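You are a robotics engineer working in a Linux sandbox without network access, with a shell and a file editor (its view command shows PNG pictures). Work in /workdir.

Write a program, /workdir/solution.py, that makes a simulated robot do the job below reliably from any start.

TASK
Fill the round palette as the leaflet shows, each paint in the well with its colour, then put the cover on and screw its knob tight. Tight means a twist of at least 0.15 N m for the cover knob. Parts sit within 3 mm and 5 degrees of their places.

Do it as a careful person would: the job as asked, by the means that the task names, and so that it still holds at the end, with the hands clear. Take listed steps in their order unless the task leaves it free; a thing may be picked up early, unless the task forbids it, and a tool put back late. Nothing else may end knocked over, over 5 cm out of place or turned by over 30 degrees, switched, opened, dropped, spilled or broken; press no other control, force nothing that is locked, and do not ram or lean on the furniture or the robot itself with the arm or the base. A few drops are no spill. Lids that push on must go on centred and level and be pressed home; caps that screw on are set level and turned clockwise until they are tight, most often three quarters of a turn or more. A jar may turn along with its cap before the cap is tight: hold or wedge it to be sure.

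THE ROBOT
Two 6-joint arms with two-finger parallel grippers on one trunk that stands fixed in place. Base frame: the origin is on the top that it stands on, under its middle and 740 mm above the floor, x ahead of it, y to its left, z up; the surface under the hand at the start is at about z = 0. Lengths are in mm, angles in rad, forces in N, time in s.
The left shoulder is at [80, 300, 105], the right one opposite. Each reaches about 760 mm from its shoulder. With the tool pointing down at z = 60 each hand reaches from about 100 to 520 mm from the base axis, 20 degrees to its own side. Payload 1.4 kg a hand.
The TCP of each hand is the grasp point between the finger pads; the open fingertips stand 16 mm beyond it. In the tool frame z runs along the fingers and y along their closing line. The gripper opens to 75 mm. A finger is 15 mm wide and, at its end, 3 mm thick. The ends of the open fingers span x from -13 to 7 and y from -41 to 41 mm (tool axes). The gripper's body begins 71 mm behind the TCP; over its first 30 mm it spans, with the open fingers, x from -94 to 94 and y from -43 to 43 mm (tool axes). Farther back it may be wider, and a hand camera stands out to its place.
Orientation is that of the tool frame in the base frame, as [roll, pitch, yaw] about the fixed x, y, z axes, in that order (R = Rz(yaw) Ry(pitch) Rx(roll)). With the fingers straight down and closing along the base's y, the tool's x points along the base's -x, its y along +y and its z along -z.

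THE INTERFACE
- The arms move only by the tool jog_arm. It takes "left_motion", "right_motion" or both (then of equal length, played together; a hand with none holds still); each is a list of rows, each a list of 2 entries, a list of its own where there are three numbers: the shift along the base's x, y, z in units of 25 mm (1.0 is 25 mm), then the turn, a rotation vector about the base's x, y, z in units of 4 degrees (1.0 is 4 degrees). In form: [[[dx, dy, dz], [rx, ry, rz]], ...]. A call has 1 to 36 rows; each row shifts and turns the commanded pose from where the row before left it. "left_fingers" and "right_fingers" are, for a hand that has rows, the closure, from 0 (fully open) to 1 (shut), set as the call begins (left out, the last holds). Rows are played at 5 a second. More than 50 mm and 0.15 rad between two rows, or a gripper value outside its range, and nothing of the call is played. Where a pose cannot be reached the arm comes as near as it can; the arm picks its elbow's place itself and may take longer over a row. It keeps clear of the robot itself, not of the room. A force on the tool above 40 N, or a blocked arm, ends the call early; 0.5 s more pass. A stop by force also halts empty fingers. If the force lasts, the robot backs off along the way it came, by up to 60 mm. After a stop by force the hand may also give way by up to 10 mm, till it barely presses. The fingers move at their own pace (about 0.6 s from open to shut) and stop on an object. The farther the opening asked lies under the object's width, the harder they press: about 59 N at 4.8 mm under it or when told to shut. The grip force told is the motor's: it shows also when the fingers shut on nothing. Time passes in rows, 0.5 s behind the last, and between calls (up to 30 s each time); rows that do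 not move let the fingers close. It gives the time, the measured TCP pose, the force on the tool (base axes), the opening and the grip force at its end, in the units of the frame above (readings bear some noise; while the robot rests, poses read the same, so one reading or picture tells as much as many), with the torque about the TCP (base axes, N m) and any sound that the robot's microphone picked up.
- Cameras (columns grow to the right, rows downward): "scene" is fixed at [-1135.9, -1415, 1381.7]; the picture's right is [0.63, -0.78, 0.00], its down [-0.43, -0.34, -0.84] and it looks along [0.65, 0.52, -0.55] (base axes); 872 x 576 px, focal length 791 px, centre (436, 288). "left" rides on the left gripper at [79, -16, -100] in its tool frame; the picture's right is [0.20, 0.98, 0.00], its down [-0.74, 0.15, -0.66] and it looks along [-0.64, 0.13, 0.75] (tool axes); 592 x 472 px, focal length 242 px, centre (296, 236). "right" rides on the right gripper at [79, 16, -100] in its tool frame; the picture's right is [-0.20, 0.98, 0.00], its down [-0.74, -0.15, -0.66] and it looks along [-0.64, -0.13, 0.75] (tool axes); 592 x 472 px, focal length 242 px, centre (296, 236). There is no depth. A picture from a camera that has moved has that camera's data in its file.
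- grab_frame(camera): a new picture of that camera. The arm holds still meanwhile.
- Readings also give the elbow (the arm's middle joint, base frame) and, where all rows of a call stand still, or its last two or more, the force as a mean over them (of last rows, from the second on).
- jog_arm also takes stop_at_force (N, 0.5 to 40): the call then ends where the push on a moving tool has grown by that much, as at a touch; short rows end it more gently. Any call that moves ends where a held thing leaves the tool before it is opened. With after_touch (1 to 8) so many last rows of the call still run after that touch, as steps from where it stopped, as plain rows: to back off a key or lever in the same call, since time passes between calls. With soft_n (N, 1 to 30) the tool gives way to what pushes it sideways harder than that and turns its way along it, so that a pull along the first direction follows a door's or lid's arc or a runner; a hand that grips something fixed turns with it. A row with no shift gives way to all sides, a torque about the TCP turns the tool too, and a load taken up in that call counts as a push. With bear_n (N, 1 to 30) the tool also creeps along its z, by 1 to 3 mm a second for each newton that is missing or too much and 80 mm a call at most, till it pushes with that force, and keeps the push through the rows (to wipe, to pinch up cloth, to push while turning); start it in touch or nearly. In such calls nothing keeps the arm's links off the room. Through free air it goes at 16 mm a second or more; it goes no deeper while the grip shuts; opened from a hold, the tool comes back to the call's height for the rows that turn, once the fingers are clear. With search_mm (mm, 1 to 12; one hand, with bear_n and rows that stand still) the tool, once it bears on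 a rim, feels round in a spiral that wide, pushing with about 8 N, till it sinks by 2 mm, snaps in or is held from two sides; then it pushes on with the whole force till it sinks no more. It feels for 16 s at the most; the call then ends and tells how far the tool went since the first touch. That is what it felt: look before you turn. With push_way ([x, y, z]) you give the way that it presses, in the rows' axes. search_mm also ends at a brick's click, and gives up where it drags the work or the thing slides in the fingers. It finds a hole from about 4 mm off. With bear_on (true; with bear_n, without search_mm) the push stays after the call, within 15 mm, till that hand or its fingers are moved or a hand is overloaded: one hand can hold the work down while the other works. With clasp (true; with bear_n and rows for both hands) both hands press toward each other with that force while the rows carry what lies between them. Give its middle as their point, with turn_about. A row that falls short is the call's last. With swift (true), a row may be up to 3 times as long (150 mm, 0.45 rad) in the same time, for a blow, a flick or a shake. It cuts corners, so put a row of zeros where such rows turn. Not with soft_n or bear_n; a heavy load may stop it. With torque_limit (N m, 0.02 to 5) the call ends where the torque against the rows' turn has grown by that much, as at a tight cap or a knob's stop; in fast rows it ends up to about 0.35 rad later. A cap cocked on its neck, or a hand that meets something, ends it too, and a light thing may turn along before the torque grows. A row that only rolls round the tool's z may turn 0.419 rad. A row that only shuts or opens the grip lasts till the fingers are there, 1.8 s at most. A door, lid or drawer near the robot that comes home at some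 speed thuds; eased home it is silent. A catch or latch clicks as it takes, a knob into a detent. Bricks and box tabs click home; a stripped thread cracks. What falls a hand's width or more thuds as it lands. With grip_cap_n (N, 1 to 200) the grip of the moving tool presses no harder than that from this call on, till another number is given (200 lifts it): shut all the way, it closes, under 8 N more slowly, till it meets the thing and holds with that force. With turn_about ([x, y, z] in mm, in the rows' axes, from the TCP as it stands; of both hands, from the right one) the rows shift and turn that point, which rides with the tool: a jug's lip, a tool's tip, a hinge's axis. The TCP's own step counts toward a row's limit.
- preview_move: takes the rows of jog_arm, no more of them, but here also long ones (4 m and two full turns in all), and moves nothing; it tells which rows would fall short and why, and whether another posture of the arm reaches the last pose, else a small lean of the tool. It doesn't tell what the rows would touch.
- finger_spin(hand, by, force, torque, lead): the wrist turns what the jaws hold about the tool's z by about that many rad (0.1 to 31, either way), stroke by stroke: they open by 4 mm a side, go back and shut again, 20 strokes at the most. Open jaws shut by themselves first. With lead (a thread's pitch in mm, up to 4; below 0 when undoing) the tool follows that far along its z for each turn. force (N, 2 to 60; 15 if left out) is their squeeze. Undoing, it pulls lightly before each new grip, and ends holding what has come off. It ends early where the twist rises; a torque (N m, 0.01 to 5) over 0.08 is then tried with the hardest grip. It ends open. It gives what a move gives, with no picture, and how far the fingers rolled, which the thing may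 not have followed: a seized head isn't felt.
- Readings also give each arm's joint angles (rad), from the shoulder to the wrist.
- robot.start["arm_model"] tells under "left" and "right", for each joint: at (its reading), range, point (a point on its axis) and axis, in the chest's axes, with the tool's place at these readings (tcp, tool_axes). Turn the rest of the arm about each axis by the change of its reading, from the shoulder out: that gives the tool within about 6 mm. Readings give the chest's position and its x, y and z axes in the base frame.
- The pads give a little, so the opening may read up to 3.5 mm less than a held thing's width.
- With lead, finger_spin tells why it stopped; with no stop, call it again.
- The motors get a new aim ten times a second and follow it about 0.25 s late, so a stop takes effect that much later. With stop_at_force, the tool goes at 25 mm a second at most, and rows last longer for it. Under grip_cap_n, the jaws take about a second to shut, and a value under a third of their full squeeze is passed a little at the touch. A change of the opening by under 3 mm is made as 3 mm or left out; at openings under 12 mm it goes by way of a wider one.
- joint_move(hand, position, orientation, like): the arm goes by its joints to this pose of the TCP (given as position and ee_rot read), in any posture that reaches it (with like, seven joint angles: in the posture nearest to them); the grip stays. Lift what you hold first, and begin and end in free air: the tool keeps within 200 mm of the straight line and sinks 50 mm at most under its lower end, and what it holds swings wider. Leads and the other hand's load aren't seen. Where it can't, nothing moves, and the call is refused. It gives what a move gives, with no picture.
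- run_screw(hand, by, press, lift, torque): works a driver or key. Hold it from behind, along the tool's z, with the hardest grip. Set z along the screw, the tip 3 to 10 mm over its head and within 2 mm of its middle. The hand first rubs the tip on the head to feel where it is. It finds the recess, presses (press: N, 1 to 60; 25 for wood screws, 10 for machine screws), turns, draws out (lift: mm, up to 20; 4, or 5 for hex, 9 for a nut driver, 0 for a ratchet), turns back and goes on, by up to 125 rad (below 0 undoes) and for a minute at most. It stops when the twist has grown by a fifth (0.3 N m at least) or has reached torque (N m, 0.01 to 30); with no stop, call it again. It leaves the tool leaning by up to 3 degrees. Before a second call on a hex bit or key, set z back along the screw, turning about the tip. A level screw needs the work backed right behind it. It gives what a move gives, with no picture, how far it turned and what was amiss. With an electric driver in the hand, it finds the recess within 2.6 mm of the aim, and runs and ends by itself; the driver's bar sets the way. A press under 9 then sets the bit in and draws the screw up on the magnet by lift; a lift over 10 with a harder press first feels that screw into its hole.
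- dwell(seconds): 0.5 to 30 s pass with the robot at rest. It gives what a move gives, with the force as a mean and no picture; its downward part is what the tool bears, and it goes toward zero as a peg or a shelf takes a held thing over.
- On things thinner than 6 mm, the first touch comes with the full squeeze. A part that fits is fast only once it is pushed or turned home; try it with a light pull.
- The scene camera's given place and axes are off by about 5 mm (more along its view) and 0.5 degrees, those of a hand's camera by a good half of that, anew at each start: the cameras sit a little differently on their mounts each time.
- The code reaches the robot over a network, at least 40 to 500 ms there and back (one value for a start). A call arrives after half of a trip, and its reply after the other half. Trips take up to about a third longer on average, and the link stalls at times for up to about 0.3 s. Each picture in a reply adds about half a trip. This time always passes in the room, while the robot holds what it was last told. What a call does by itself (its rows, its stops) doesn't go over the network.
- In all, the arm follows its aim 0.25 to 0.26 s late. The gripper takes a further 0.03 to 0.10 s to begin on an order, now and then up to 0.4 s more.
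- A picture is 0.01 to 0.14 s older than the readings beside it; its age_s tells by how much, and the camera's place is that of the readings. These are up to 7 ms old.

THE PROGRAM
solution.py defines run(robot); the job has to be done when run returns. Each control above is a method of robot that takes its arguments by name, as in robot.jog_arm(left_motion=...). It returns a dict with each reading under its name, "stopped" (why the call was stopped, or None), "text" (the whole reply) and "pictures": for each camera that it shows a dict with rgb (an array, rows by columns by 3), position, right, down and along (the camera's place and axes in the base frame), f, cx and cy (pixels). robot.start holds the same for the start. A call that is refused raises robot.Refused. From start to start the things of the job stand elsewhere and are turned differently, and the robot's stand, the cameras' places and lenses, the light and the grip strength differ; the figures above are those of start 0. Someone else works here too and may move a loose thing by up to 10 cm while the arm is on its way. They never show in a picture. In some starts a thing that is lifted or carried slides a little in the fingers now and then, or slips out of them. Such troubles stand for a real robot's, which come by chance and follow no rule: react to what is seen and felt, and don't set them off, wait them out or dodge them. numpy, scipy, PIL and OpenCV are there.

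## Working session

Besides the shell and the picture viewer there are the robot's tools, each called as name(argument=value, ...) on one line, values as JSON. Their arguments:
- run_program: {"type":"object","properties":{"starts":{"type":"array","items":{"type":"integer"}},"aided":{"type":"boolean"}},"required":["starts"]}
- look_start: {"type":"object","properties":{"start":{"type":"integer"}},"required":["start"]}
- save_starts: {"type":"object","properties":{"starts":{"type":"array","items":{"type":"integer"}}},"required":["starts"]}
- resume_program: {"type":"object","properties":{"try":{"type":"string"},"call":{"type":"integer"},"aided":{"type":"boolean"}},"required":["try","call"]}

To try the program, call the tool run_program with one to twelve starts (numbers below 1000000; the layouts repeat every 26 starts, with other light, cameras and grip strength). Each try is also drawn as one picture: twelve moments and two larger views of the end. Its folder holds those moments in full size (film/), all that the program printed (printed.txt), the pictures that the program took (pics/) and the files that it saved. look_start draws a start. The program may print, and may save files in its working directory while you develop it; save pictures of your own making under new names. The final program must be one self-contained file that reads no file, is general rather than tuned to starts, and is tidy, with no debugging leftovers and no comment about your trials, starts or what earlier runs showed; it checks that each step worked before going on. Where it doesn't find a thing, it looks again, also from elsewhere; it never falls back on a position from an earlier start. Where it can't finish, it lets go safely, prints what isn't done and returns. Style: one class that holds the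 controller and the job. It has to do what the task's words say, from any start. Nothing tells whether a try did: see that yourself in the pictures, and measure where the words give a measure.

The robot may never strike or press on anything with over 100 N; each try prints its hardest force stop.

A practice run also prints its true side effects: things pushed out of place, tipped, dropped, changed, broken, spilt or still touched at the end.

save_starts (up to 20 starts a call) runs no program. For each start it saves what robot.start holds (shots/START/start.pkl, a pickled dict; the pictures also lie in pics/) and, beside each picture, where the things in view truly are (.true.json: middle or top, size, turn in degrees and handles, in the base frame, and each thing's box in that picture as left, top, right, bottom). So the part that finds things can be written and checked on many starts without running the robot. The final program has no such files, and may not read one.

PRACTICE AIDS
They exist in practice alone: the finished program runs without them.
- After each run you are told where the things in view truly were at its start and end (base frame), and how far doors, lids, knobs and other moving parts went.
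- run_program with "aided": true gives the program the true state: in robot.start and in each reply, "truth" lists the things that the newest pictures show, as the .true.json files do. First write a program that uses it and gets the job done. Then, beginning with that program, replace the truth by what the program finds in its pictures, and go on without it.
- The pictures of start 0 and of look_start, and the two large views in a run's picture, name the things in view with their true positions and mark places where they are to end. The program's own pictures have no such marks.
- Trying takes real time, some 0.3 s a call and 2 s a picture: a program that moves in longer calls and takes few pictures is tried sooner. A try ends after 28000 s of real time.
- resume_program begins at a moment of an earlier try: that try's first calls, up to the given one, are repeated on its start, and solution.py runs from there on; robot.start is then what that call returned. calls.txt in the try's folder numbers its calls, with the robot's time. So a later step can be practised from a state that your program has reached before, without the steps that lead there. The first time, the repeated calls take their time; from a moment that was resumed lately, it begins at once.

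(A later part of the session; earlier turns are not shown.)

```bash
cd /workdir && cat src/d_move.py src/e_plan.py
```

```text
    # ------------------------------------------------------------ moving

    def play(self, hand, path, opening=None, **options):
        """Run an arm through these joint readings, one a row."""
        arm = self.arms[hand]
        if opening is not None:
            options[hand + "_fingers"] = float(1 - opening / OPEN_WIDTH)
        for first in range(0, len(path), 36):
            knots = path[first:first + 36]
            self.readings = self.robot.jog_arm(**{hand + "_motion": self.rows(hand, knots)}, **options)
            arm.aim = knots[-1]
            if self.readings["stopped"] or "out of reach" in self.readings["text"]:
                arm.aim = self.read_joints(hand)
                if "joint 4 at its end" in self.readings["text"]:
                    arm.aim[3] = PITCH_STOP
                if self.readings["stopped"]:
                    raise Failure(self.readings["stopped"])
                raise OutOfReach(f"the {hand} arm fell short")

    def steps(self, hand, knots):
        """The tool's turns and shifts from the present aim through these joint readings."""
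        poses = [self.chain(hand, joints)[0] for joints in (self.arms[hand].aim, *knots)]
        return np.array([difference(end, start) for start, end in zip(poses, poses[1:])])

    def rows(self, hand, knots):
        return [[(step[3:] / 25).tolist(), (step[:3] / (4 * DEG)).tolist()] for step in self.steps(hand, knots)]

    def paced(self, hand, knots, pace):
        """Rows from the present aim through these joint readings, at most pace apart."""
        steps, knots = self.steps(hand, knots), np.array([self.arms[hand].aim, *knots])
        rows = np.r_[0, np.cumsum(np.maximum(length(steps[:, 3:]) / pace, length(steps[:, :3]) / 0.13))]
        ticks = np.linspace(0, rows[-1], int(rows[-1]) + 2)[1:]
        return list(np.stack([np.interp(ticks, rows, column) for column in knots.T], 1))

    def refused(self, hand, knots):
        """At which of these joint readings the controller would keep the arm short."""
        reply = self.robot.preview_move(**{hand + "_motion": self.rows(hand, knots)})
        rows = reply.get(f"{hand} hand would fall short", "").split("(")[0]
        return [int(number) - 1 for number in re.findall(r"\d+", rows)]

    def body_gap(self, hand, joints, width):
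        """Roughly, how far an arm with its fingers width apart stays from the robot's body."""
        side = 1 if hand == "right" else -1
        tool, points, _ = self.chain(hand, joints)
        finger = FINGER_BALLS + [0, width / 2, 0, 0]
        balls = np.vstack([finger, finger * [1, -1, 1, 1], HAND_BALLS * [1, side, 1, 1]])
        centres = np.vstack([carry(tool, balls[:, :3]), np.linspace(points[2], points[3], 5)[2:], points[4]])
        body = np.vstack([BODY * [1, side, 1, 1, side, 1, 1], [*points[1], *points[2], 41],
                          [*points[1], *points[1] + [0, 0, 1], 46]])
        offsets, axes = centres[:, None] - body[:, :3], body[:, 3:6] - body[:, :3]
        along = ((offsets * axes).sum(-1) / length(axes) ** 2).clip(0, 1)
        gaps = (length(offsets - along[..., None] * axes) - body[:, 6]).min(1)
        return (gaps - np.r_[balls[:, 3], 25, 36, 36, 36]).min()

    def leaflet_gap(self, points):
        """How far points stay from the leaflet and from the wall behind it."""
        if self.leaflet is None:
            return np.full(points.shape[:-1], np.inf)
        x, y, z = np.moveaxis(points - self.leaflet, -1, 0)
        face = np.maximum(z * np.sin(LEAFLET_LEAN) - x * np.cos(LEAFLET_LEAN), np.abs(y) - LEAFLET_WIDTH / 2)
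        return np.minimum(face, LEAFLET_DEPTH - x)

    def clearance(self, hand, tool, width):
        """How far the hand stays from the robot's body and the leaflet, if it can reach this pose."""
        joints = self.joints_for(hand, tool)
        if joints is None:
            return -np.inf
        return min(self.body_gap(hand, joints, width), self.leaflet_gap(carry(tool, OPEN_GRIPPER)).min())

    def within_reach(self, hand, tool, gap=-np.inf, width=OPEN_WIDTH):
        """The joint readings for a pose in free air, drawn in or leant out as far as it takes.

        The hand is also moved aside until it has this clearance."""
        posture = self.posture_of(hand, tool)
        steps = np.vstack([np.zeros(6), np.pad(spokes(4) * [0.008, 2, 0], ((0, 0), (0, 3)))])
        for _ in range(150):
            if self.joints_for(hand, self.tool_of(hand, posture)) is not None:
                break
            posture[0] = np.clip(posture[0], JOINT_LIMITS[0, 0] + 0.08, JOINT_LIMITS[1, 0] - 0.08)
            posture[5] *= 0.998
            posture -= [0, 2, 0, 0, 0, 0] if posture[1] > 300 else [0, 1, 0, 0.008, 0, 0]
        for _ in range(40):
            if self.clearance(hand, self.tool_of(hand, posture), width) >= gap:
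                break
            posture = max(posture + steps, key=lambda near: self.clearance(hand, self.tool_of(hand, near), width))
        return self.aim_at(hand, self.tool_of(hand, posture))

    def aim_at(self, hand, tool):
        joints = self.joints_for(hand, tool)
        if joints is None:
            raise OutOfReach(f"the {hand} arm can't reach where it has to")
        return joints

    @staticmethod
    def shaken(path, widths):
        """The path with a quick to and fro of so many friction bands, which frees the joints."""
        signs = (-1) ** np.arange(len(widths))
        return list(path + np.outer(signs * widths, FRICTION_BAND * [1, 1, -1, 1, 1, 1]))

    def shake_to(self, hand, joints, rows):
        """Go straight to these joint readings and shake the joints free, less so if there is no room."""
        for width in (2.6, 1.2, 0.4):
            shake = self.shaken(joints, np.linspace(width, 0.4, rows))
            with contextlib.suppress(OutOfReach):
                return self.play(hand, self.paced(hand, [joints], 15) + shake + [joints])
        return None

    def distance(self, hand, joints):
        """How far the TCP is from where these joint readings would put it."""
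        return length((self.true_pose(hand, joints) - self.tool_pose(hand))[:3, 3])

    def settle(self, hand, tool, rows=14):
        """Come to rest at a pose nearby.  What the arm lacks then is put down to its aim, if that helps."""
        arm, joints = self.arms[hand], self.aim_at(hand, tool)
        self.shake_to(hand, joints, rows)
        if 6 < self.distance(hand, joints) < 45:
            lag = self.read_joints(hand) - arm.aim
            arm.aim = arm.aim + lag
            self.shake_to(hand, joints, rows)
            if self.distance(hand, joints) > 8:
                arm.aim = arm.aim - lag
        if self.distance(hand, joints) > 8:
            raise Failure("something is in the hand's way")
        arm.aim = arm.aim + 0.6 * (self.read_joints(hand) - arm.aim)

    def lift(self, hand, height):
        """Raise the tool straight up, but for drawing away from the robot's body and the leaflet."""
        tool, width = self.tool_pose(hand), self.readings[hand + "_grip_width"]
        gap = max(self.clearance(hand, tool, width), -5)
        knots = [self.within_reach(hand, raised(tool, z), min(gap + z / 4, 15), width)
                 for z in np.linspace(0, height, 8)[1:]]
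        with contextlib.suppress(OutOfReach):
            self.play(hand, self.paced(hand, knots, 12))
        if (self.tool_pose(hand) - tool)[2, 3] < min(0.5 * height, height - 22):
            raise OutOfReach(f"the {hand} hand can't rise")

    def set_fingers(self, hand, opening):
        self.play(hand, [self.arms[hand].aim] * 3, opening)

    def route(self, hand, goal, width):
        """Joint readings that lead to a pose in free air, over and round all that stands about."""
        arm = self.arms[hand]
        start, end = self.posture_of(hand, self.tool_pose(hand)), self.posture_of(hand, goal)
        postures = np.linspace(start, end, 41)
        swung = np.abs(postures[:, :1] - [start[0], end[0]])
        inward = postures[:, 0] * (1 if hand == "right" else -1)
        widest = np.interp(inward, np.array([60, 82]) * DEG, [330, 175])
        postures[:, 1] = np.minimum(postures[:, 1], ([start[1], end[1]] - 600 * swung).max(1).clip(widest))
        tools = np.array([self.tool_of(hand, posture) for posture in postures])
        underside = OPEN_GRIPPER
        if arm.held:
            underside = np.vstack([underside, carry(arm.grip, grid(RADIUS[kind_of(arm.held)] * 0.8, 8))])
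        points = np.array([carry(tool, underside) for tool in tools])
        floor = np.full(points.shape[:2], POST_Z + (32 if arm.held == "cover" else 20))
        if arm.held and "palette" in self.known:
            floor[length(points[..., :2] - self.known["palette"][:2, 3]) > 45] = 54
        way = np.r_[0, np.cumsum(length(np.diff(tools[:, :2, 3], axis=0)) + abs(end[5] - start[5]))]
        heights = tools[:, 2, 3] + (floor - points[..., 2]).max(1)
        heights = (heights - np.abs(way - way[:, None])).max(1)
        heights = np.minimum(heights, np.minimum(tools[0, 2, 3] + 3 * way, tools[-1, 2, 3] + 3 * (way[-1] - way)))
        gaps = np.minimum(max(self.clearance(hand, tools[0], width), -5) + way / 3, 10 + (way[-1] - way) / 3)
        return [self.within_reach(hand, raised(tool, max(height - tool[2, 3], 0)), min(gap, 20), width)
                for tool, height, gap in zip(tools, heights, gaps)]

    def travel(self, hand, goal, opening=None):
        """Go to a pose in free air, or nearly; from where the arm got to if it fell short."""
        pace = 25 if self.arms[hand].held else 35
        for _ in range(2):
            route = self.route(hand, goal, opening or self.readings[hand + "_grip_width"])
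            with contextlib.suppress(OutOfReach):
                self.play(hand, self.paced(hand, route, pace), opening)
            if length(self.steps(hand, route[-1:])[0] * [150, 150, 150, 1, 1, 1]) < 30:
                if self.distance(hand, route[-1]) > 30:
                    self.settle(hand, self.true_pose(hand, route[-1]), 6)
                return
        raise OutOfReach(f"the {hand} arm fell short")

    def lookout(self, hand, swing, radius, height, lean, roll):
        """A pose high above the table.  Angles are in degrees, towards the other arm or outwards."""
        side = DEG if hand == "right" else -DEG
        return self.tool_of(hand, [side * swing, radius, height, -lean * DEG, 0, side * roll])

    def take_turn(self, hand):
        """Get the other arm out of this one's way."""
        if self.working != hand:
            other = HANDS[1 - HANDS.index(hand)]
            self.travel(other, self.lookout(other, *REST))
            self.working = hand

    # ------------------------------------------------------------ planning

    def leeway(self, hand, tool, width, rise=24):
        """How far a hand stays from the robot's body at a pose and behind it, if the arm reaches both."""
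        gaps = []
        for z in (0, rise):
            joints = self.joints_for(hand, backed(tool, z), 0.03)
            if joints is None:
                return -np.inf
            gaps.append(self.body_gap(hand, joints, width))
        return min(gaps)

    def can_work(self, hand, tool, rise=24):
        return self.leeway(hand, tool, 55, rise) > 18

    def hindrance(self, hand, tool, width):
        """How many poses round a grip the controller refuses an empty hand; endless if on the way to it."""
        if self.leeway(hand, tool, width) > 25:
            return 0
        self.take_turn(hand)
        if abs(self.readings[hand + "_grip_width"] - width) > 2:
            self.set_fingers(hand, width)
        try:
            way = self.route(hand, backed(tool, HOVER), width)[::2]
            way += [self.aim_at(hand, backed(tool, z)) for z in (20, 10, 0)]
        except OutOfReach:
            return np.inf
        ring = [self.joints_for(hand, frame(radius * out) @ tool) for radius in (4, 8) for out in spokes(6)]
        reached = [joints for joints in ring if joints is not None]
        refused = self.refused(hand, way + reached)
        return np.inf if refused and refused[0] < len(way) else len(refused) + len(ring) - len(reached)

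    def gaps(self, name, points):
        """How far points stay from all things but the named one, the leaflet included."""
        things = dict(self.known)
        if "palette" in things and name != "palette":
            things.update({part: things["palette"] @ seat_of(part) for part in self.seated})
        things.pop(name, None)
        return np.min([self.leaflet_gap(points) - 8] + [gap_to(*thing, points) for thing in things.items()], 0)

    def room(self, name, pose, hold):
        """How far the gripper, opened for this hold, stays from the table and the other things."""
        points = carry(pose @ hold, gripper_points(opening_for(name, hold)))
        return min(25.0, points[:, 2].min() + 10, self.gaps(name, points).min())

    def seat_turns(self, name, hold, palette):
        """The turns about its axis at which a part held so may be fitted, the best first."""
        if name in PANS:
            return [0.0]
        if name in POTS:
            yaws = np.array([0, 180, 12, -12, 168, 192]) * DEG
        else:
            swing = self.posture_of("right", palette @ hold_of(name, 0))[0]
            yaws = swing - yaw_of(palette) + np.array([0, 30, -30, 60, -60, 90, -90]) * DEG
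        return yaws - yaw_of(hold @ TOOL_DOWN)

    def seat_for(self, name, hold, shift=(0, 0, 0)):
        """The pose in the palette's frame at which the right hand can fit a part held so, or None."""
        width = width_of(name, hold)
        low = carry(hold, gripper_points(width))[:, 2].min() < TIPS_ABOVE_FOOT[kind_of(name)] - 3
        askew = width > WIDTH[kind_of(name)] + 3 or lean_of(hold @ TOOL_DOWN) > 7 * DEG
        if name != "cover" and (low or askew or length(hold[:2, 3]) > 9):
            return None
        palette, rise = frame(shift) @ self.known["palette"], clearing_z(name) - seat_of(name)[2, 3] - 5
        for turn in self.seat_turns(name, hold, palette):
            seat = seat_of(name) @ upright(0, 0, 0, turn)
            if self.can_work("right", palette @ seat @ hold, rise):
                return seat
        return None

    def reaches_seat(self, name, shift=(0, 0, 0)):
        """Whether the right hand can fit a part at all, with the palette shifted so."""
        return any(self.seat_for(name, hold_of(name, turn * DEG), shift) is not None for turn in (-90, 90))

    def misses(self, tool):
        """How often something was tried in vain at about this tool pose."""
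        return sum(length(difference(tool, tried) * [60, 60, 60, 1, 1, 1]) < 25 for tried in self.tried)

    def holds(self, hand, name, pose, slants):
        """The ways in which a hand can grip a part at pose, each with what it costs.

        A slant is the hand's tilt, its sway and its skew to the part's faces, in degrees."""
        found = []
        for turn, (tilt, sway, skew) in itertools.product((90, 270) if name in PANS else range(0, 360, 15), slants):
            hold = hold_of(name, (turn + skew) * DEG, tilt * DEG, sway * DEG)
            tool = pose @ hold
            leeway = self.leeway(hand, tool, opening_for(name, hold))
            room = self.room(name, pose, hold) if leeway > -5 else 0
            if room > 2:
                cost = abs(tilt) + 3 * (abs(sway) + abs(skew)) + 4 * abs(self.posture_of(hand, tool)[5])
                cost += 150 / room + 3 * max(20 - leeway, 0)
                found.append((cost + 100 * self.misses(tool), hand, hold))
        return found

    def fitting_holds(self, name, pose):
        """The holds from which the right hand can go on to fit the part, the best first."""
        found = sorted(self.holds("right", name, pose, [(0, 0, 0)]), key=lambda way: way[0])
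        later = not self.reaches_seat(name)
        return (hold for cost, _, hold in found if cost < 100 and (later or self.seat_for(name, hold) is not None))

    def slanted_holds(self, name):
        """The ways in which either hand can grip a thing where it is, the best first."""
        sideways = [(0, -6, 6, -12, 12), (0, -15, 15, -30, 30)] if name in PANS else [(0,), (0,)]
        slants = list(itertools.product(range(-40, 41, 8), *sideways))
        ways = [way for hand in HANDS for way in self.holds(hand, name, self.known[name], slants)]
        yield from (way[1:] for way in sorted(ways, key=lambda way: way[0])[:60])

    def is_free(self, name, pose, hold, gap):
        """Whether a part held so can be set down at pose, with this gap to all other things."""
        footprint = carry(pose, OUTLINES[kind_of(name)][::3, 0] * [1, 1, 0])
        return self.gaps(name, footprint).min() > gap + 3 and self.room(name, pose, hold) > gap

    def free_spot(self, hand, name, hold):
        """Where a hand can set down a part held so, for the right hand to take and fit it; or None.

        A part whose turn has not come is only put out of the way."""
        spots = grid(300, 20) + [200, -160, 0]
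        gaps = self.gaps(name, spots) - (20 if name in PANS else RADIUS[kind_of(name)])
        reach = length(spots[:, :2] - self.arms["right"].base[:2])
        way = length(spots - self.known[name][:3, 3])
        usable = (gaps > 8) & (reach > 210) & (reach < 440) & (spots[:, 0] > 160)
        costs = 1200 / gaps.clip(1, 60) + np.abs(reach - 330) / 6 + way / 30 + (spots[:, 0] - 345).clip(0)
        for tool in self.tried:
            usable &= length(spots[:, :2] - tool[:2, 3]) > 50
        if name != self.due():
            usable, costs = usable & (way > 80), costs + spots[:, 1] / 3
        for spot in spots[usable][np.argsort(costs[usable])]:
            poses = [upright(*spot, turn) for turn in np.arange(0, 360, 15) * DEG]
            poses = [pose for pose in poses
                     if self.can_work(hand, pose @ hold) and self.is_free(name, pose, hold, 6)]
            poses.sort(key=lambda pose: abs(self.posture_of(hand, pose @ hold)[5]))
            for pose in poses[:None if name in PANS else 1]:
                if all(next(self.fitting_holds(name, pose @ upright(0, 0, 0, turn)), None) is not None
                       for turn in (0, -0.15, 0.15)):
                    return pose
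        return None

    def plan_grip(self, name):
        """Which hand can take a part and how, or None.  If it can be, so that it is fitted at once."""
        pose = self.known[name]
        direct = [("right", hold) for hold in itertools.islice(self.fitting_holds(name, pose), 8)]
        best, least, hopeless = None, np.inf, []
        for rank, (hand, hold) in enumerate(itertools.chain(direct, self.slanted_holds(name))):
            if hopeless.count(hand) > 5:
                continue
            cost = rank + 8 * self.hindrance(hand, pose @ hold, opening_for(name, hold))
            if cost < least and (rank < len(direct) or self.free_spot(hand, name, hold) is not None):
                best, least = (hand, hold), cost
            elif cost < least:
                hopeless.append(hand)
            if least <= rank + 1:
                break
        return best

    def plan_fetch(self, name):
        """What to take next, with which hand and how: this part, or else one that is in its way."""
        way = self.plan_grip(name)
        if way:
            return name, *way
        others = [other for other in self.known if other not in (name, "palette")]
        for other in sorted(others, key=lambda other: length((self.known[other] - self.known[name])[:2, 3])):
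            pose = self.known.pop(other)
            helps = self.plan_grip(name)
            self.known[other] = pose
            way = helps and self.plan_grip(other)
            if way:
                return other, *way
        raise Failure("there is no way to take it and bring it to its seat")

    def plan_slide(self):
        """The shortest free shift of the palette that brings its empty seats within reach.

        Gives it with the hand and the hold on the post that can make it."""
        pose, rim = self.known["palette"], PALETTE_RADIUS * spokes(48)
        shifts, ways = grid(100, 10), list(self.slanted_holds("palette"))
        for shift in shifts[np.argsort(length(shifts))]:
            swept = carry(pose, rim) + np.linspace(0.3, 1, 6)[:, None, None] * shift
            if self.gaps("palette", swept).min() > 0 and all(
                    self.reaches_seat(name, shift + slip) for name in PARTS if name not in self.seated
                    for slip in 8 * spokes(4)):
                for hand, hold in ways:
                    if self.can_work(hand, frame(shift) @ pose @ hold):
                        return hand, hold, shift
        raise Failure("the palette is out of reach")
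```

```bash
cd /workdir && cat src/f_job.py
```

```text
    # ------------------------------------------------------------ fetching

    def missing(self, names):
        return [name for name in names if name not in self.known and name not in self.seated]

    def survey(self, wanted):
        """Look round the table until the wanted things are found, first with the nearer hand."""
        for nearer, (hand, *lookout) in itertools.product((True, False), LOOKOUTS):
            sides = ["left" if kind_of(name) in ("pan", "knob") and name not in self.lost else "right"
                     for name in self.missing(wanted)]
            if any((side == hand) == nearer for side in sides):
                self.take_turn(hand)
                with contextlib.suppress(OutOfReach):
                    self.travel(hand, self.lookout(hand, *lookout), None if self.arms[hand].held else OPEN_WIDTH)
                self.see_all(self.look(hand), self.missing(wanted))

    def find(self, name):
        self.survey([name])
        if self.missing([name]):
            raise NotFound(f"{title_of(name)} is nowhere to be seen")

    def grips(self, hand, width):
        """Whether the fingers are about so far apart."""
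        return abs(self.readings[hand + "_grip_width"] - width) < max(5, 0.15 * width)

    def has_load(self, hand):
        return self.grips(hand, width_of(self.arms[hand].held, self.arms[hand].grip))

    def grasp(self, hand, name, hold):
        """Close a hand on a thing.  Gives its pose in the hand, or None if it lies somewhere else."""
        pose = self.known[name]
        self.take_turn(hand)
        self.tried.append(pose @ hold)
        self.travel(hand, backed(pose @ hold, HOVER), opening_for(name, hold))
        for height in (HOVER, 20, 0, 0, 0):
            if height < HOVER:
                self.settle(hand, backed(pose @ hold, height), 8 if height else 12)
            view = self.look(hand)
            if name == "palette":
                seen = self.see_palette(view)
            elif height == HOVER:
                seen = self.see_all(view, [name])[name]
            else:
                seen = self.see_part(view, name, trusted=True)
                seen = pose if seen is None and self.looks_like(view, name, pose) else seen
            if seen is None:
                self.known.pop(name, None)
            if seen is None or length((seen - pose)[:2, 3]) > 25:
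                return None
            if self.known[name][2, 3] == 0:
                seen = upright(*seen[:3, 3], yaw_of(seen))
            pose = seen if name in PANS else seen @ upright(0, 0, 0, yaw_of(inverse(seen) @ pose))
            error = difference(view.tool, pose @ hold)
            if height == 0 and length(error[3:5]) < 1.5 and abs(error[5]) < 1.0:
                break
        self.set_fingers(hand, 0)
        if width_of(name, hold) > WIDTH[kind_of(name)] + 3:
            view, skew = self.look(hand), np.arctan(hold[1, 1] / hold[0, 1])
            poses = [pose @ upright(0, 0, 0, turn) for turn in np.linspace(0, skew, 11)]
            pose = self.best_match(view, name, OUTLINES["pan"], poses, grid(16, 1), view.clear)
        grip = inverse(view.tool) @ pose
        if not self.grips(hand, width_of(name, grip)):
            self.set_fingers(hand, opening_for(name, hold))
            self.take_as_lost(name)
            raise Failure("the fingers did not close on it")
        return grip

    def pick(self, name, hand, hold):
        """Take a part up, unless it turns out to lie somewhere else."""
        arm, grip = self.arms[hand], self.grasp(hand, name, hold)
        if grip is not None:
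            arm.held, arm.grip = name, grip
            arm.grip[1, 3] = 0
            self.lift(hand, 30 if self.known[name][2, 3] == 0 else POST_Z - self.known[name][2, 3])
            self.check_load(self.look(hand))
            self.lost.discard(name)
            self.tried.clear()

    def slide_palette(self):
        """Draw the palette by its post to where the right hand reaches its empty seats."""
        hand, hold, shift = self.plan_slide()
        if self.grasp(hand, "palette", hold) is None:
            return
        arm, start, way = self.arms[hand], self.tool_pose(hand), unit(shift)
        for _ in range(int(length(shift) / 8) + 14):
            done = (self.tool_pose(hand) - start)[:3, 3] @ way
            if done > length(shift):
                break
            lack = self.aim_at(hand, frame((done + 8) * way) @ start) - self.read_joints(hand)
            self.play(hand, self.paced(hand, [arm.aim + lack], 4))
        self.play(hand, self.paced(hand, [self.read_joints(hand)], 10))
        self.set_fingers(hand, opening_for("palette", hold))
        self.lift(hand, 40)
        self.see_all(self.look(hand))
        self.tried.clear()

    def check_load(self, view):
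        if not (self.has_load(view.hand) and self.see_load(view)):
            raise Failure("it does not show between the fingers")

    def release(self, hand, gap):
        arm = self.arms[hand]
        self.set_fingers(hand, min(width_of(arm.held, arm.grip) + 2 * gap, OPEN_WIDTH))
        arm.held = None

    def over_spot(self, hand, spot, height):
        """The tool pose that holds a hand's part so high over a spot."""
        arm = self.arms[hand]
        return raised(spot @ resting_hold(arm.held, arm.grip), height)

    def lower_onto(self, hand, spot):
        """Set the held part on the spot under it and let go."""
        self.settle(hand, self.over_spot(hand, spot, 0.5), 6)
        self.known[self.arms[hand].held] = spot
        self.release(hand, 8)
        self.tried.clear()
        self.lift(hand, 30)

    def set_down(self, hand):
        """Put the held part on a free spot where the right hand can take it."""
        arm = self.arms[hand]
        for _ in range(3):
            spot = self.free_spot(hand, arm.held, resting_hold(arm.held, arm.grip))
            if spot is None:
                break
            self.travel(hand, self.over_spot(hand, spot, 34))
            view = self.look(hand)
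            self.see_all(view, self.missing(PARTS))
            if not self.has_load(hand):
                raise Failure("it is no longer in the fingers")
            self.see_load(view)
            self.tried.append(self.over_spot(hand, spot, 0))
            if self.is_free(arm.held, spot, resting_hold(arm.held, arm.grip), 1):
                return self.lower_onto(hand, spot)
        raise Failure("there is no free spot for it")

    def fetch(self, name):
        """Get a part into the right hand, held so that it can be fitted, unless it is in its seat."""
        right = self.arms["right"]
        for _ in range(20):
            holder = next((hand for hand in HANDS if self.arms[hand].held), None)
            self.find("palette")
            if name in self.seated or right.held == name and self.seat_for(name, inverse(right.grip)) is not None:
                return
            if holder:
                self.set_down(holder)
            elif name not in self.known:
                self.find(name)
            elif self.reaches_seat(name):
                self.pick(*self.plan_fetch(name))
            else:
                self.slide_palette()
        raise Failure("it could not be taken")

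    # ------------------------------------------------------------ fitting

    def over_seat(self, seat, z):
        """The tool pose that holds the right hand's part over a seat, with its foot at z."""
        return raised(self.known["palette"] @ seat, z - seat[2, 3]) @ inverse(self.arms["right"].grip)

    def sight(self):
        """Look at the palette and the held part.  Tells whether the palette is where it was."""
        view, before = self.look("right"), self.known["palette"]
        seen = self.see_palette(view)
        self.check_load(view)
        if seen is None:
            del self.known["palette"]
        return seen is not None and length((seen - before)[:2, 3]) < 10

    def approach(self, name):
        """Bring the held part to just above its seat.  Gives the seat."""
        for _ in range(4):
            self.find("palette")
            seat = self.seat_for(name, inverse(self.arms["right"].grip))
            if seat is None:
                raise Failure("its seat is out of reach")
            self.travel("right", self.over_seat(seat, clearing_z(name)))
            if self.sight():
                self.settle("right", self.over_seat(seat, MOUTH_Z[kind_of(name)] + 6), 10)
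                if self.sight():
                    return seat
                self.lift("right", clearing_z(name) - MOUTH_Z[kind_of(name)])
        raise Failure("the palette does not stay in its place")

    def load_z(self):
        return (self.tool_pose("right") @ self.arms["right"].grip)[2, 3]

    def shake_down(self, seat, z, width):
        """Lower the held part to z, shaking it so that it finds its way in."""
        end = self.aim_at("right", self.over_seat(seat, z))
        path = np.linspace(self.arms["right"].aim, end, max(round(self.load_z() - z), 2))
        widths = np.r_[np.full(len(path), width), np.linspace(width, 0.3, 6)]
        self.play("right", self.shaken(np.vstack([path, [end] * 6]), widths))

    def gauge_depth(self, z):
        """The held part rests with its foot at z: that tells how far it is from the camera."""
        arm, view = self.arms["right"], self.look("right")
        palette = self.see_palette(view)
        self.check_load(view)
        if palette is not None:
            part = view.tool @ arm.grip
            ray = carry(part, [0, 0, HEIGHT[kind_of(arm.held)]]) - view.pose[:3, 3]
            excess = (inverse(palette) @ part)[2, 3] - z
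            if abs(excess) < 7:
                arm.grip = inverse(view.tool) @ frame(-ray * excess / ray[2]) @ part

    def bounce(self, name, seat):
        """Gauge the held part where it sits up on the edge of its seat, and raise it again."""
        mouth = MOUTH_Z[kind_of(name)]
        self.gauge_depth(mouth - 0.5)
        self.lift("right", 16)
        self.settle("right", self.over_seat(seat, mouth + 6), 8)
        return seat if self.sight() else self.approach(name)

    def insert(self, name):
        """Lower the held part into its seat, feeling round for it if it sits up on the edge."""
        seat, mouth, sink = self.approach(name), MOUTH_Z[kind_of(name)], SINK[kind_of(name)]
        if name == "knob":
            beside = seat @ frame(7 * inverse(self.arms["right"].grip)[:3, 1])
            self.settle("right", self.over_seat(beside, mouth + 6), 4)
            self.shake_down(beside, mouth - 6, 1.2)
            seat = self.bounce(name, seat)
        for attempt, offset in enumerate(np.vstack([np.zeros((2, 3)), 1.6 * spokes(6)])):
            aim = seat @ frame(offset + ([-0.6, 0, 0] if name in PANS else 0))
            self.shake_down(aim, mouth - sink - 3, 2.3 if attempt else 1.6)
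            if self.load_z() < mouth - 0.5 - sink / 2:
                return seat
            seat = self.bounce(name, seat)
        raise Failure("it does not go into its seat")

    def take_back(self, name, tool):
        """Close the right hand again where it let go of a part."""
        arm = self.arms["right"]
        self.set_fingers("right", width_of(name, arm.grip) + (8 if name in PANS else 16))
        self.settle("right", backed(tool, 20), 6)
        self.settle("right", tool, 8)
        self.set_fingers("right", 0)
        if self.grips("right", width_of(name, arm.grip)):
            arm.held, self.known[name] = name, tool @ arm.grip
            self.lost.discard(name)

    def fit_part(self, name):
        """Put a part into its place and check that it sits there.  The knob stays in the fingers."""
        self.fetch(name)
        if name in self.seated:
            return
        seat = self.insert(name)
        if name == "knob":
            self.arms["right"].held = None
            return self.take_as_seated(name)
        if name == "cover":
            self.shake_down(seat, RIM_Z - 3, 1.2)
        tool = self.tool_pose("right")
        self.release("right", 4)
        self.take_as_lost(name)
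        for _ in range(2):
            self.lift("right", 30)
            self.see_all(self.look("right"))
            if name in self.seated:
                return
        if name not in self.known:
            self.take_back(name, tool)
        raise Failure("it does not sit in its seat")
```

```bash
cd /workdir && cat src/g_knob.py src/h_main.py
```

```text
    # ------------------------------------------------------------ screwing the knob

    def at_knob(self, z, yaw):
        """The tool pose that grips the knob on the post, with its foot at z."""
        return upright(*self.known["palette"][:2, 3], z, yaw) @ hold_of("knob", 0)

    def stroke_yaws(self, z):
        """The yaws through which the right hand can turn the knob, in clockwise order."""
        x, y = self.known["palette"][:2, 3] - self.arms["right"].base[:2]
        yaws = np.arctan2(y, x) + np.arange(105, -106, -5) * DEG
        yaws = [yaw for yaw in yaws if self.can_work("right", self.at_knob(z, yaw), 4)]
        if len(yaws) < 6:
            raise Failure("the post is out of reach")
        return yaws

    def twist(self, angle, pace, push=0.0, **options):
        """Turn the hand clockwise about the post, following the thread.  Tells whether it got there."""
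        x, y = self.known["palette"][:2, 3]
        tool = upright(-x, -y, -push) @ self.tool_pose("right")
        turns = np.linspace(0, angle, int(angle / pace) + 2)[1:]
        path = [self.aim_at("right", upright(x, y, -PITCH * turn / (2 * np.pi), -turn) @ tool)
                for turn in turns]
        try:
            self.play("right", path, **options)
        except Failure:
            return False
        return True

    def takes_twist(self, friction):
        """Whether the gripped knob stands a twist without turning on."""
        for angle in (0.06, 0.08, 0.1):
            self.twist(angle, 0.02)
            if self.readings["right_moment"][2] > friction + TWIST:
                return True
        return False

    def knob_z(self, z):
        """Look how high the knob's foot is on the post; it is expected near z."""
        view = self.look("right")
        palette = self.see_palette(view)
        z = None if palette is None else self.see_knob(view, palette, z)
        if z is None:
            self.seated.remove("knob")
            self.take_as_lost("knob")
            raise Failure("it is not on the post")
        return z

    def go_back(self, z, yaws):
        """Let go of the knob, and turn the hand back round it to the first of these yaws."""
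        self.set_fingers("right", WIDTH["knob"] + 14)
        now = yaws[-1] + wrapped(yaw_of(self.tool_pose("right") @ TOOL_DOWN) - yaws[-1] - 2) + 2
        knots = [self.aim_at("right", self.at_knob(z + 1, yaw)) for yaw in np.linspace(now, yaws[0], 16)]
        self.play("right", self.paced("right", knots, 25))
        self.settle("right", self.at_knob(z, yaws[0]), 6)

    def screw_knob(self):
        """Turn the knob on the post, stroke by stroke, until it is down and tight."""
        down, z, drags, turned = seat_of("knob")[2, 3], POST_Z - SINK["knob"], [], 0.0
        if not self.grips("right", WIDTH["knob"]):
            self.take_turn("right")
            self.travel("right", raised(self.at_knob(z, self.stroke_yaws(z)[0]), HOVER), WIDTH["knob"] + 14)
            z = self.knob_z((z + down) / 2)
        while turned < 70:
            yaws, start, tight = self.stroke_yaws(z), yaw_of(self.tool_pose("right") @ TOOL_DOWN), False
            middle = yaws[len(yaws) // 2]
            angle = max(wrapped(start - middle) + middle - yaws[-1], 0.5)
            if self.grips("right", WIDTH["knob"]):
                if self.twist(angle, 0.125 if z > down + 1.5 else 0.07, 2.0, torque_limit=TWIST):
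                    drags.append(self.readings["right_moment"][2])
                else:
                    tight = self.takes_twist(np.clip(np.median(drags or [0.1]), 0, 0.2))
            turned += angle
            self.go_back(z, yaws)
            z = self.knob_z(z)
            if tight and z < down + 1.2:
                return
            self.set_fingers("right", 0)
        raise Failure("it does not come tight")

    # ------------------------------------------------------------ the job

    def begin(self):
        for hand in HANDS:
            picture = self.readings["pictures"][hand]
            self.see_fingers(self.new_view(hand, picture))
            self.see_all(self.new_view(hand, picture), THINGS)
        self.survey(THINGS)

    def recover(self):
        """After a mishap: get the working hand into free air, and see what has become of its load."""
        hand = self.working
        arm = self.arms[hand]
        self.readings = self.robot.dwell(seconds=1.0)
        if arm.held and not self.has_load(hand):
            self.take_as_lost(arm.held)
            arm.held = None
        self.draw_up(hand)
        view = self.look(hand)
        self.see_all(view, self.lost)
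        if arm.held and not self.see_load(view):
            self.set_down(hand)

    def draw_up(self, hand):
        """Raise a hand clear of all things, letting go of what it can't take along."""
        if not self.arms[hand].held:
            self.set_fingers(hand, min(self.readings[hand + "_grip_width"] + 12, OPEN_WIDTH))
        self.lift(hand, max(110 - self.tool_pose(hand)[2, 3], 25 if self.arms[hand].held else 10))
        if not self.arms[hand].held:
            self.set_fingers(hand, OPEN_WIDTH)

    def do(self, name):
        """Fit one part, beginning again after each mishap."""
        mishaps = []
        while len(mishaps) < 8:
            try:
                if mishaps:
                    self.recover()
                self.fit_part(name)
                if name == "knob":
                    self.screw_knob()
                return
            except (Failure, self.robot.Refused) as failure:
                print(f"Trouble with {title_of(name)}: {failure}.")
                mishaps.append(failure)
                if sum(isinstance(mishap, NotFound) for mishap in mishaps) == 3:
                    break
        raise Failure(mishaps[-1])

    def leave(self):
        """Put back what is still held, and draw both hands back."""
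        for hand in sorted(HANDS, key=lambda hand: hand != self.working):
            try:
                if self.arms[hand].held:
                    spot = self.known[self.arms[hand].held]
                    self.draw_up(hand)
                    self.travel(hand, self.over_spot(hand, spot, 34))
                    self.lower_onto(hand, spot)
                self.draw_up(hand)
                self.travel(hand, self.lookout(hand, *REST))
            except (Failure, self.robot.Refused) as failure:
                print(f"the {hand} hand can't draw back: {failure}")

    def run(self):
        undone = list(PARTS)
        try:
            self.begin()
            while undone:
                self.do(undone[0])
                undone.pop(0)
        except (Failure, self.robot.Refused) as failure:
            print(f"Not done: {', '.join(map(title_of, undone))} ({failure}).")
        else:
            print("The palette is filled, its cover is on and the knob is tight.")
        self.leave()
```

```bash
cd /workdir && sed -n '/^\[35[0-9] /,$p' runs/042_start76/notes.txt | cut -c1-200 | head -70; echo; grep -n -E '^\[(20[3-9]|21[0-9]) ' runs/042_start78/notes.txt | cut -c1-200; cat dev33.py
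```

```text
[350 t=632] settle rot [0.04 0.16 0.01] pos [-0.13  0.34 -0.56]
[351 t=632] load knob True rot [ 0.02  0.05 -0.  ] pos [0.07 0.22 0.02] q 0.71 w 30.6  ([387.0, -202.0, 85.0], 45.0, 0)
[352 t=634] settle rot [-0.07  0.03  0.03] pos [ 1.08  0.09 -1.23]
[353 t=638] shaken to 64.0 z 68.1 [1.0, 0.7, 2.3]
[354 t=638] load knob True rot [-0.01  0.07 -0.  ] pos [-0.02  0.08  0.03] q 0.78 w 30.6  ([386.0, -196.0, 79.0], 45.0, 1)
[354 t=638] !! gauge knob rot [-0.01  0.07 -0.  ] pos [ 1.    0.33 -1.38] ([386.0, -196.0, 79.0], 45.0, 1)
[356 t=642] settle rot [-0.07 -0.19 -0.01] pos [0.67 0.26 0.39]
[357 t=642] load knob True rot [-0.01  0.09 -0.  ] pos [ 0.08 -0.24  0.02] q 0.71 w 30.6  ([389.0, -203.0, 85.0], 45.0, 1)
[358 t=647] shaken to 62.5 z 64.7 [-0.1, 0.5, -0.3]
[359 t=651] twist 1.78 True [-0.04, -0.45, 0.08] [1.7, 0.6, 1.1] 53.2
[362 t=661] settle rot [0.19 0.29 0.17] pos [0.58 0.48 0.35]
[363 t=661] knob z 64.4681506708535 q 0.74 ([388.0, -203.0, 73.0], -56.0, 0) ([388.0, -203.0, 35.0], -97.0, 0)
[365 t=669] twist 3.67 True [0.05, -0.58, 0.08] [0.0, -0.1, 1.4] 53.9
[368 t=679] settle rot [ 0.04 -0.04  0.19] pos [1.11 0.23 0.17]
[369 t=679] knob z 63.61112003106425 q 0.66 ([388.0, -202.0, 73.0], 95.0, 0) ([388.0, -202.0, 35.0], -97.0, 0)
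[371 t=688] twist 3.67 True [-0.18, 0.41, 0.04] [5.0, 2.0, 3.3] 53.4
[374 t=698] settle rot [ 0.08  0.07 -0.22] pos [-0.33 -0.51 -0.44]
[375 t=698] knob z 62.83627064176085 q 0.71 ([388.0, -202.0, 72.0], -114.0, 0) ([388.0, -202.0, 35.0], -97.0, 0)
[377 t=706] twist 3.66 True [-0.07, 0.1, 0.01] [3.4, 2.0, 2.4] 54.3
[380 t=716] settle rot [-0.    0.14  0.46] pos [ 0.6   0.7  -0.66]
[381 t=716] knob z 62.162597872531514 q 0.69 ([388.0, -202.0, 71.0], 37.0, 0) ([388.0, -202.0, 35.0], -97.0, 0)
[383 t=725] twist 3.68 True [-0.09, 0.02, 0.11] [3.5, 1.8, 1.4] 53.8
[386 t=735] settle rot [-0.12 -0.04 -0.13] pos [ 0.36 -0.25 -0.11]
[387 t=735] knob z 61.39155159126359 q 0.62 ([388.0, -202.0, 71.0], -172.0, 0) ([388.0, -202.0, 35.0], -97.0, 0)
[389 t=743] twist 3.66 True [-0.02, 0.0, 0.05] [2.1, 0.8, 1.6] 53.1
[392 t=753] settle rot [ 0.11  0.17 -0.6 ] pos [-0.3  -1.19 -0.2 ]
[393 t=753] !! recover knob ([388.0, -202.0, 70.0], -20.0, 0)
[398 t=759] knob z 60.755989774754426 q 0.68 ([388.0, -202.0, 70.0], -20.0, 0) ([388.0, -202.0, 35.0], -97.0, 0)
[398 t=759] seated knob True q 0.68 ([388.0, -202.0, 70.0], -20.0, 0)
[398 t=759] !! recovered None ([388.0, -202.0, 70.0], -20.0, 0)
[400 t=761] knob z 60.3980923724262 q 0.71 ([388.0, -202.0, 70.0], -20.0, 0) ([388.0, -202.0, 35.0], -97.0, 0)
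[403 t=766] settle rot [-0.07 -0.31 -0.11] pos [-0.44  1.17  1.16]
[404 t=766] knob z 60.8676536673683 q 0.72 ([388.0, -202.0, 70.0], -20.0, 0) ([388.0, -202.0, 35.0], -97.0, 0)
[406 t=774] twist 3.66 True [-0.02, -0.1, 0.04] [-0.3, -1.1, 1.2] 54.0
[409 t=785] settle rot [ 0.07  0.12 -0.1 ] pos [-0.28  1.07 -0.48]
[410 t=785] knob z 60.035748223113956 q 0.69 ([388.0, -202.0, 69.0], 131.0, 0) ([388.0, -202.0, 35.0], -97.0, 0)
[412 t=793] twist 3.66 True [0.13, -0.68, 0.01] [-0.3, -0.9, 1.6] 53.0
[415 t=803] settle rot [-0.17 -0.17 -0.11] pos [ 0.55 -0.43 -0.13]
[416 t=803] knob z 59.458621851624486 q 0.71 ([388.0, -202.0, 68.0], -76.0, 0) ([388.0, -202.0, 35.0], -97.0, 0)
[418 t=811] twist 3.66 True [0.01, -0.19, 0.1] [0.2, -0.5, 1.6] 53.7
[421 t=821] settle rot [-0.2  -0.04  0.22] pos [-0.42  0.38  0.12]
[422 t=821] knob z 58.61245370431746 q 0.69 ([389.0, -202.0, 68.0], 76.0, 0) ([389.0, -202.0, 35.0], -97.0, 0)
[425 t=835] twist 3.67 True [0.01, -0.49, 0.09] [0.4, -0.3, 2.4] 53.5
[428 t=845] settle rot [ 0.31 -0.09  0.16] pos [0.75 1.03 0.52]
[429 t=845] knob z 57.8752908120021 q 0.81 ([389.0, -202.0, 67.0], -135.0, 0) ([389.0, -202.0, 35.0], -97.0, 0)
[432 t=860] twist 3.67 False [-0.26, 0.42, -0.08] [-0.1, -0.9, 0.3] 53.7
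[433 t=861] twist 0.06 True [0.03, 0.0, 0.19] [2.0, 0.1, 1.3] 53.6
[434 t=863] twist 0.08 True [0.23, -0.48, 0.3] [0.4, -0.7, 1.7] 53.5
[435 t=864] twist 0.10 True [0.07, 0.11, 0.45] [2.2, -1.0, 3.0] 53.1
[435 t=864] !! takes twist True friction 0.065 read 0.45
[438 t=874] settle rot [-0.07  0.02  0.84] pos [-0.05  0.   -0.54]
[439 t=874] knob z 57.17322567033859 q 0.76 ([389.0, -202.0, 66.0], 25.0, 0) ([389.0, -202.0, 35.0], -97.0, 0)

97:[205 t=378] seated yellow True q 0.99 ([410.0, -214.0, 22.0], -9.0, 0)
98:[205 t=378] checkpoint green
99:[205 t=378] plan green right [ 0.   0.  25.5] yaw -90.0 lean 0.0 at [473.19 -14.67   0.  ] yaw 11.9 lean 0.0 0.0s lw 60 room 20
100:[208 t=387] settle rot [-0.35  0.49 -0.05] pos [ 0.98 -0.47 -2.44]
101:[211 t=395] settle rot [-0.52  1.   -0.22] pos [-2.33 -2.45 -8.32]
102:[211 t=395] !! recover green ([473.0, -15.0, 10.0], 12.0, 0)
103:[216 t=402] !! recovered [472.44 -15.18   0.  ] yaw 11.9 lean 0.0 ([473.0, -15.0, 10.0], 12.0, 0)
104:[216 t=402] plan green right [-0.   -4.13 21.92] yaw 90.0 lean 16.0 at [472.44 -15.18   0.  ] yaw 11.9 lean 0.0 0.8s lw 60 room 16
105:[219 t=412] settle rot [-0.41  0.47  0.05] pos [-1.34  0.05 -2.74]
import sys
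from devlib import *
d='runs/'+sys.argv[1]; lo,hi=int(sys.argv[2]),int(sys.argv[3])
J,log,views=load_run(d); ims=[]
for v in views:
    if lo<=v['n']<=hi:
        im=np.array(Image.open(v['file']).convert('RGB'))[::-1,::-1,::-1].copy()
        cv2.putText(im,f"{v['n']} {v['hand']}",(5,20),0,.7,(0,255,255),2); ims.append(im)
cols=3 if len(ims)<=9 else 4
if len(ims)>9: ims=[cv2.resize(i,None,fx=.7,fy=.7,interpolation=cv2.INTER_AREA) for i in ims]
sheet(ims,cols)
for n,name,kw,r in log:
    if lo<=n<=hi and name=='jog_arm':
        h='left' if 'left_motion' in kw else 'right'
        print(n,h,len(kw[h+'_motion']),r[h+'_position'],r[h+'_contact_force'],np.round(r[h+'_joint angles'],2),r['stopped'], [l for l in r['text'].split('\n') if 'reach' in l or 'short' in l])
```

```bash
cd /workdir && PYTHONPATH=. python3 dev33.py 042_start76 386 394 && cp tmp/a.png tmp/b.png && PYTHONPATH=. python3 dev33.py 042_start78 205 216; cat devlib.py
```

```text
import pickle,json,importlib,numpy as np,cv2
from core import *
import core
np.set_printoptions(suppress=True,linewidth=170,precision=2)
class Fake:
    def __init__(s,st): s.start=st
def tname(n): return {'palette':'round palette','cover':'palette cover','knob':'cover knob'}.get(n) or f"{n} paint {kind_of(n)}"
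def truth(T,n):
    for t in T:
        if t['name']==tname(n): return upright(*t['centre'][:2],t['foot_top_z'][0],(t['yaw']+(90 if n=='palette' else 0))*DEG)
def draw(view,items,mask=None,scale=2):
    im=np.clip(view.rgb*1.2,0,255).astype(np.uint8)
    if mask is not None: im[mask==0,2]=120
    im=cv2.resize(im,None,fx=scale,fy=scale,interpolation=cv2.INTER_CUBIC)
    for outline,pose in items:
        px,n,sh=PaletteJob.edge_pixels(PaletteJob,view,'pot',placed(pose,outline))
        for p in px[sh]:
            if np.abs(p).max()<2000: cv2.circle(im,tuple(int(v) for v in p*scale),1,(0,255,0),-1)
    return np.ascontiguousarray(im[::-1,::-1,::-1])
import glob,os
from PIL import Image
def load_run(d):
    st,log,views=pickle.load(open(d+'/log.pkl','rb'))
    files=[f for f in sorted(glob.glob(d+'/pics/*.png'),key=lambda f:int(os.path.basename(f).split('_')[0])) if 'scene' not in f and not os.path.basename(f).startswith('000_')]
    for v,f in zip(views,files): v['file']=f
    J=PaletteJob(Fake(st))
    for h in HANDS: J.see_fingers(J.new_view(h,st['pictures'][h]))
    return J,log,views[:len(files)]
def get_view(J,v,restore=True):
    h=v['hand']; J.readings=v['readings']; J.arms[h].held=v['held']; J.arms[h].grip=v['grip']; J.seated=list(v["seated"]); J.lost=set(v.get("lost",())); J.leaflet=v.get("leaflet"); J.arms[h].looked_from=J.read_joints(h)
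    if restore: J.state=v['state'].copy(); J.covariance=v['cov'].astype(float); J.known=dict(v['known'])
    pic=dict(J.robot.start['pictures'][h]); pic['rgb']=np.array(Image.open(v['file']).convert('RGB'))
    return J.new_view(h,pic)
def crop(view,items,at,scale=4,size=460,mask=None):
    im=draw(view,items,mask,scale); c=(np.array([592,472])-project(view,at))*scale
    return cv2.getRectSubPix(im,(size,size),tuple(c))
def sheet(ims,cols,out='tmp/a.png'):
    ims=list(ims)+[ims[0]*0]*(-len(ims)%cols)
    cv2.imwrite(out,np.vstack([np.hstack(ims[i:i+cols]) for i in range(0,len(ims),cols)]))
def show(p): return 'None' if p is None else f"{p[:3,3]} yaw {yaw_of(p)/DEG:.1f} lean {lean_of(p)/DEG:.1f}"
def load_resumed(base,d):
    J,_,_=load_run(base)
    st,log,vs=pickle.load(open(d+'/log.pkl','rb'))
    files=[f for f in sorted(glob.glob(d+'/pics/*.png'),key=lambda f:int(os.path.basename(f).split('_')[0])) if 'scene' not in f and not os.path.basename(f).startswith('000_')]
    for v,f in zip(vs,files[-len(vs):]): v['file']=f
    return J,log,vsTraceback (most recent call last):
  File "/workdir/dev33.py", line 2, in <module>
    from devlib import *
  File "/workdir/devlib.py", line 1, in <module>
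    import pickle,json,importlib,numpy as np,cv2
ModuleNotFoundError: No module named 'cv2'
```

View /workdir/tmp/b.png

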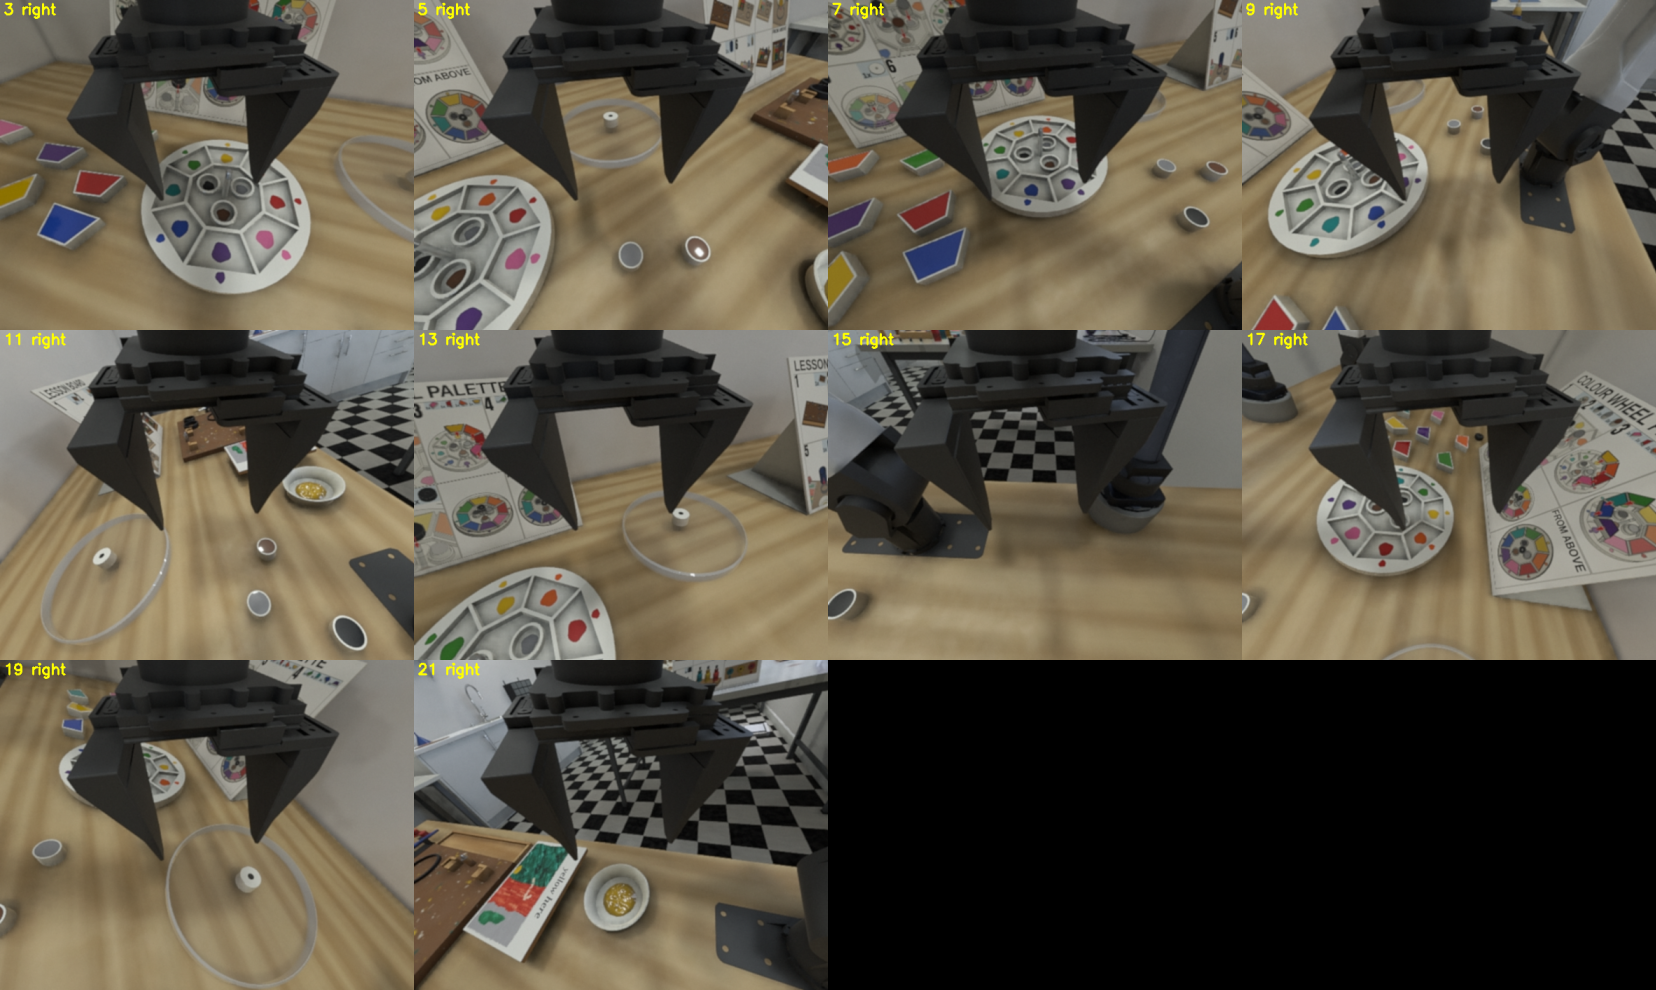

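```bash
cd /workdir && echo $PYTHONPATH; python3 dev33.py 042_start76 386 394 && cp tmp/a.png tmp/b.png && python3 dev33.py 042_start78 205 216
```

```text
386 right 8 [391.8, -203.5, 80.3] [-0.5, -0.5, -0.8] [ 0.41  0.29  0.    1.68  1.22  1.57 -1.75] None []
388 right 3 [391.8, -204.0, 80.5] [1.1, 0.8, 0.2] [ 0.41  0.28  0.    1.68  1.22  1.57 -1.75] None []
389 right 30 [386.9, -200.5, 80.3] [2.1, 0.8, 1.6] [0.16 0.3  0.   1.66 1.23 1.56 1.65] None []
390 right 3 [387.0, -200.2, 80.3] [2.3, 0.8, 0.9] [0.16 0.3  0.   1.66 1.23 1.56 1.66] None []
391 right 29 [391.6, -203.7, 78.3] [-0.2, 0.1, -1.2] [ 0.41  0.3   0.    1.67  1.23  1.57 -1.74] None []
392 right 8 [390.9, -204.2, 79.4] [-3.1, -0.5, -1.7] [ 0.41  0.29  0.    1.68  1.22  1.57 -1.75] None []
206 right 22 [476.2, -14.3, 69.3] [4.9, 2.9, 1.3] [0.52 0.92 0.   0.71 1.46 1.56 1.9 ] None []
208 right 11 [474.1, -11.5, 46.5] [0.8, 1.0, 0.1] [0.52 0.93 0.   0.79 1.4  1.56 1.92] None []
210 right 15 [475.9, -11.3, 35.3] [-1.6, -1.0, -0.4] [0.52 0.9  0.   0.88 1.31 1.56 1.92] None []
211 right 14 [471.2, -14.9, 20.4] [-3.7, -1.4, -1.6] [0.52 0.91 0.   0.92 1.29 1.56 1.92] None []
213 right 3 [471.6, -13.7, 20.7] [2.0, 1.3, -0.3] [0.52 0.91 0.   0.92 1.29 1.56 1.92] None []
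214 right 10 [420.9, -40.9, 111.4] [3.1, 2.2, 1.9] [0.52 0.65 0.   1.01 1.48 1.56 1.83] None []
215 right 3 [418.6, -42.5, 110.5] [2.4, 0.8, 0.2] [0.52 0.65 0.   1.02 1.47 1.56 1.83] None []
```

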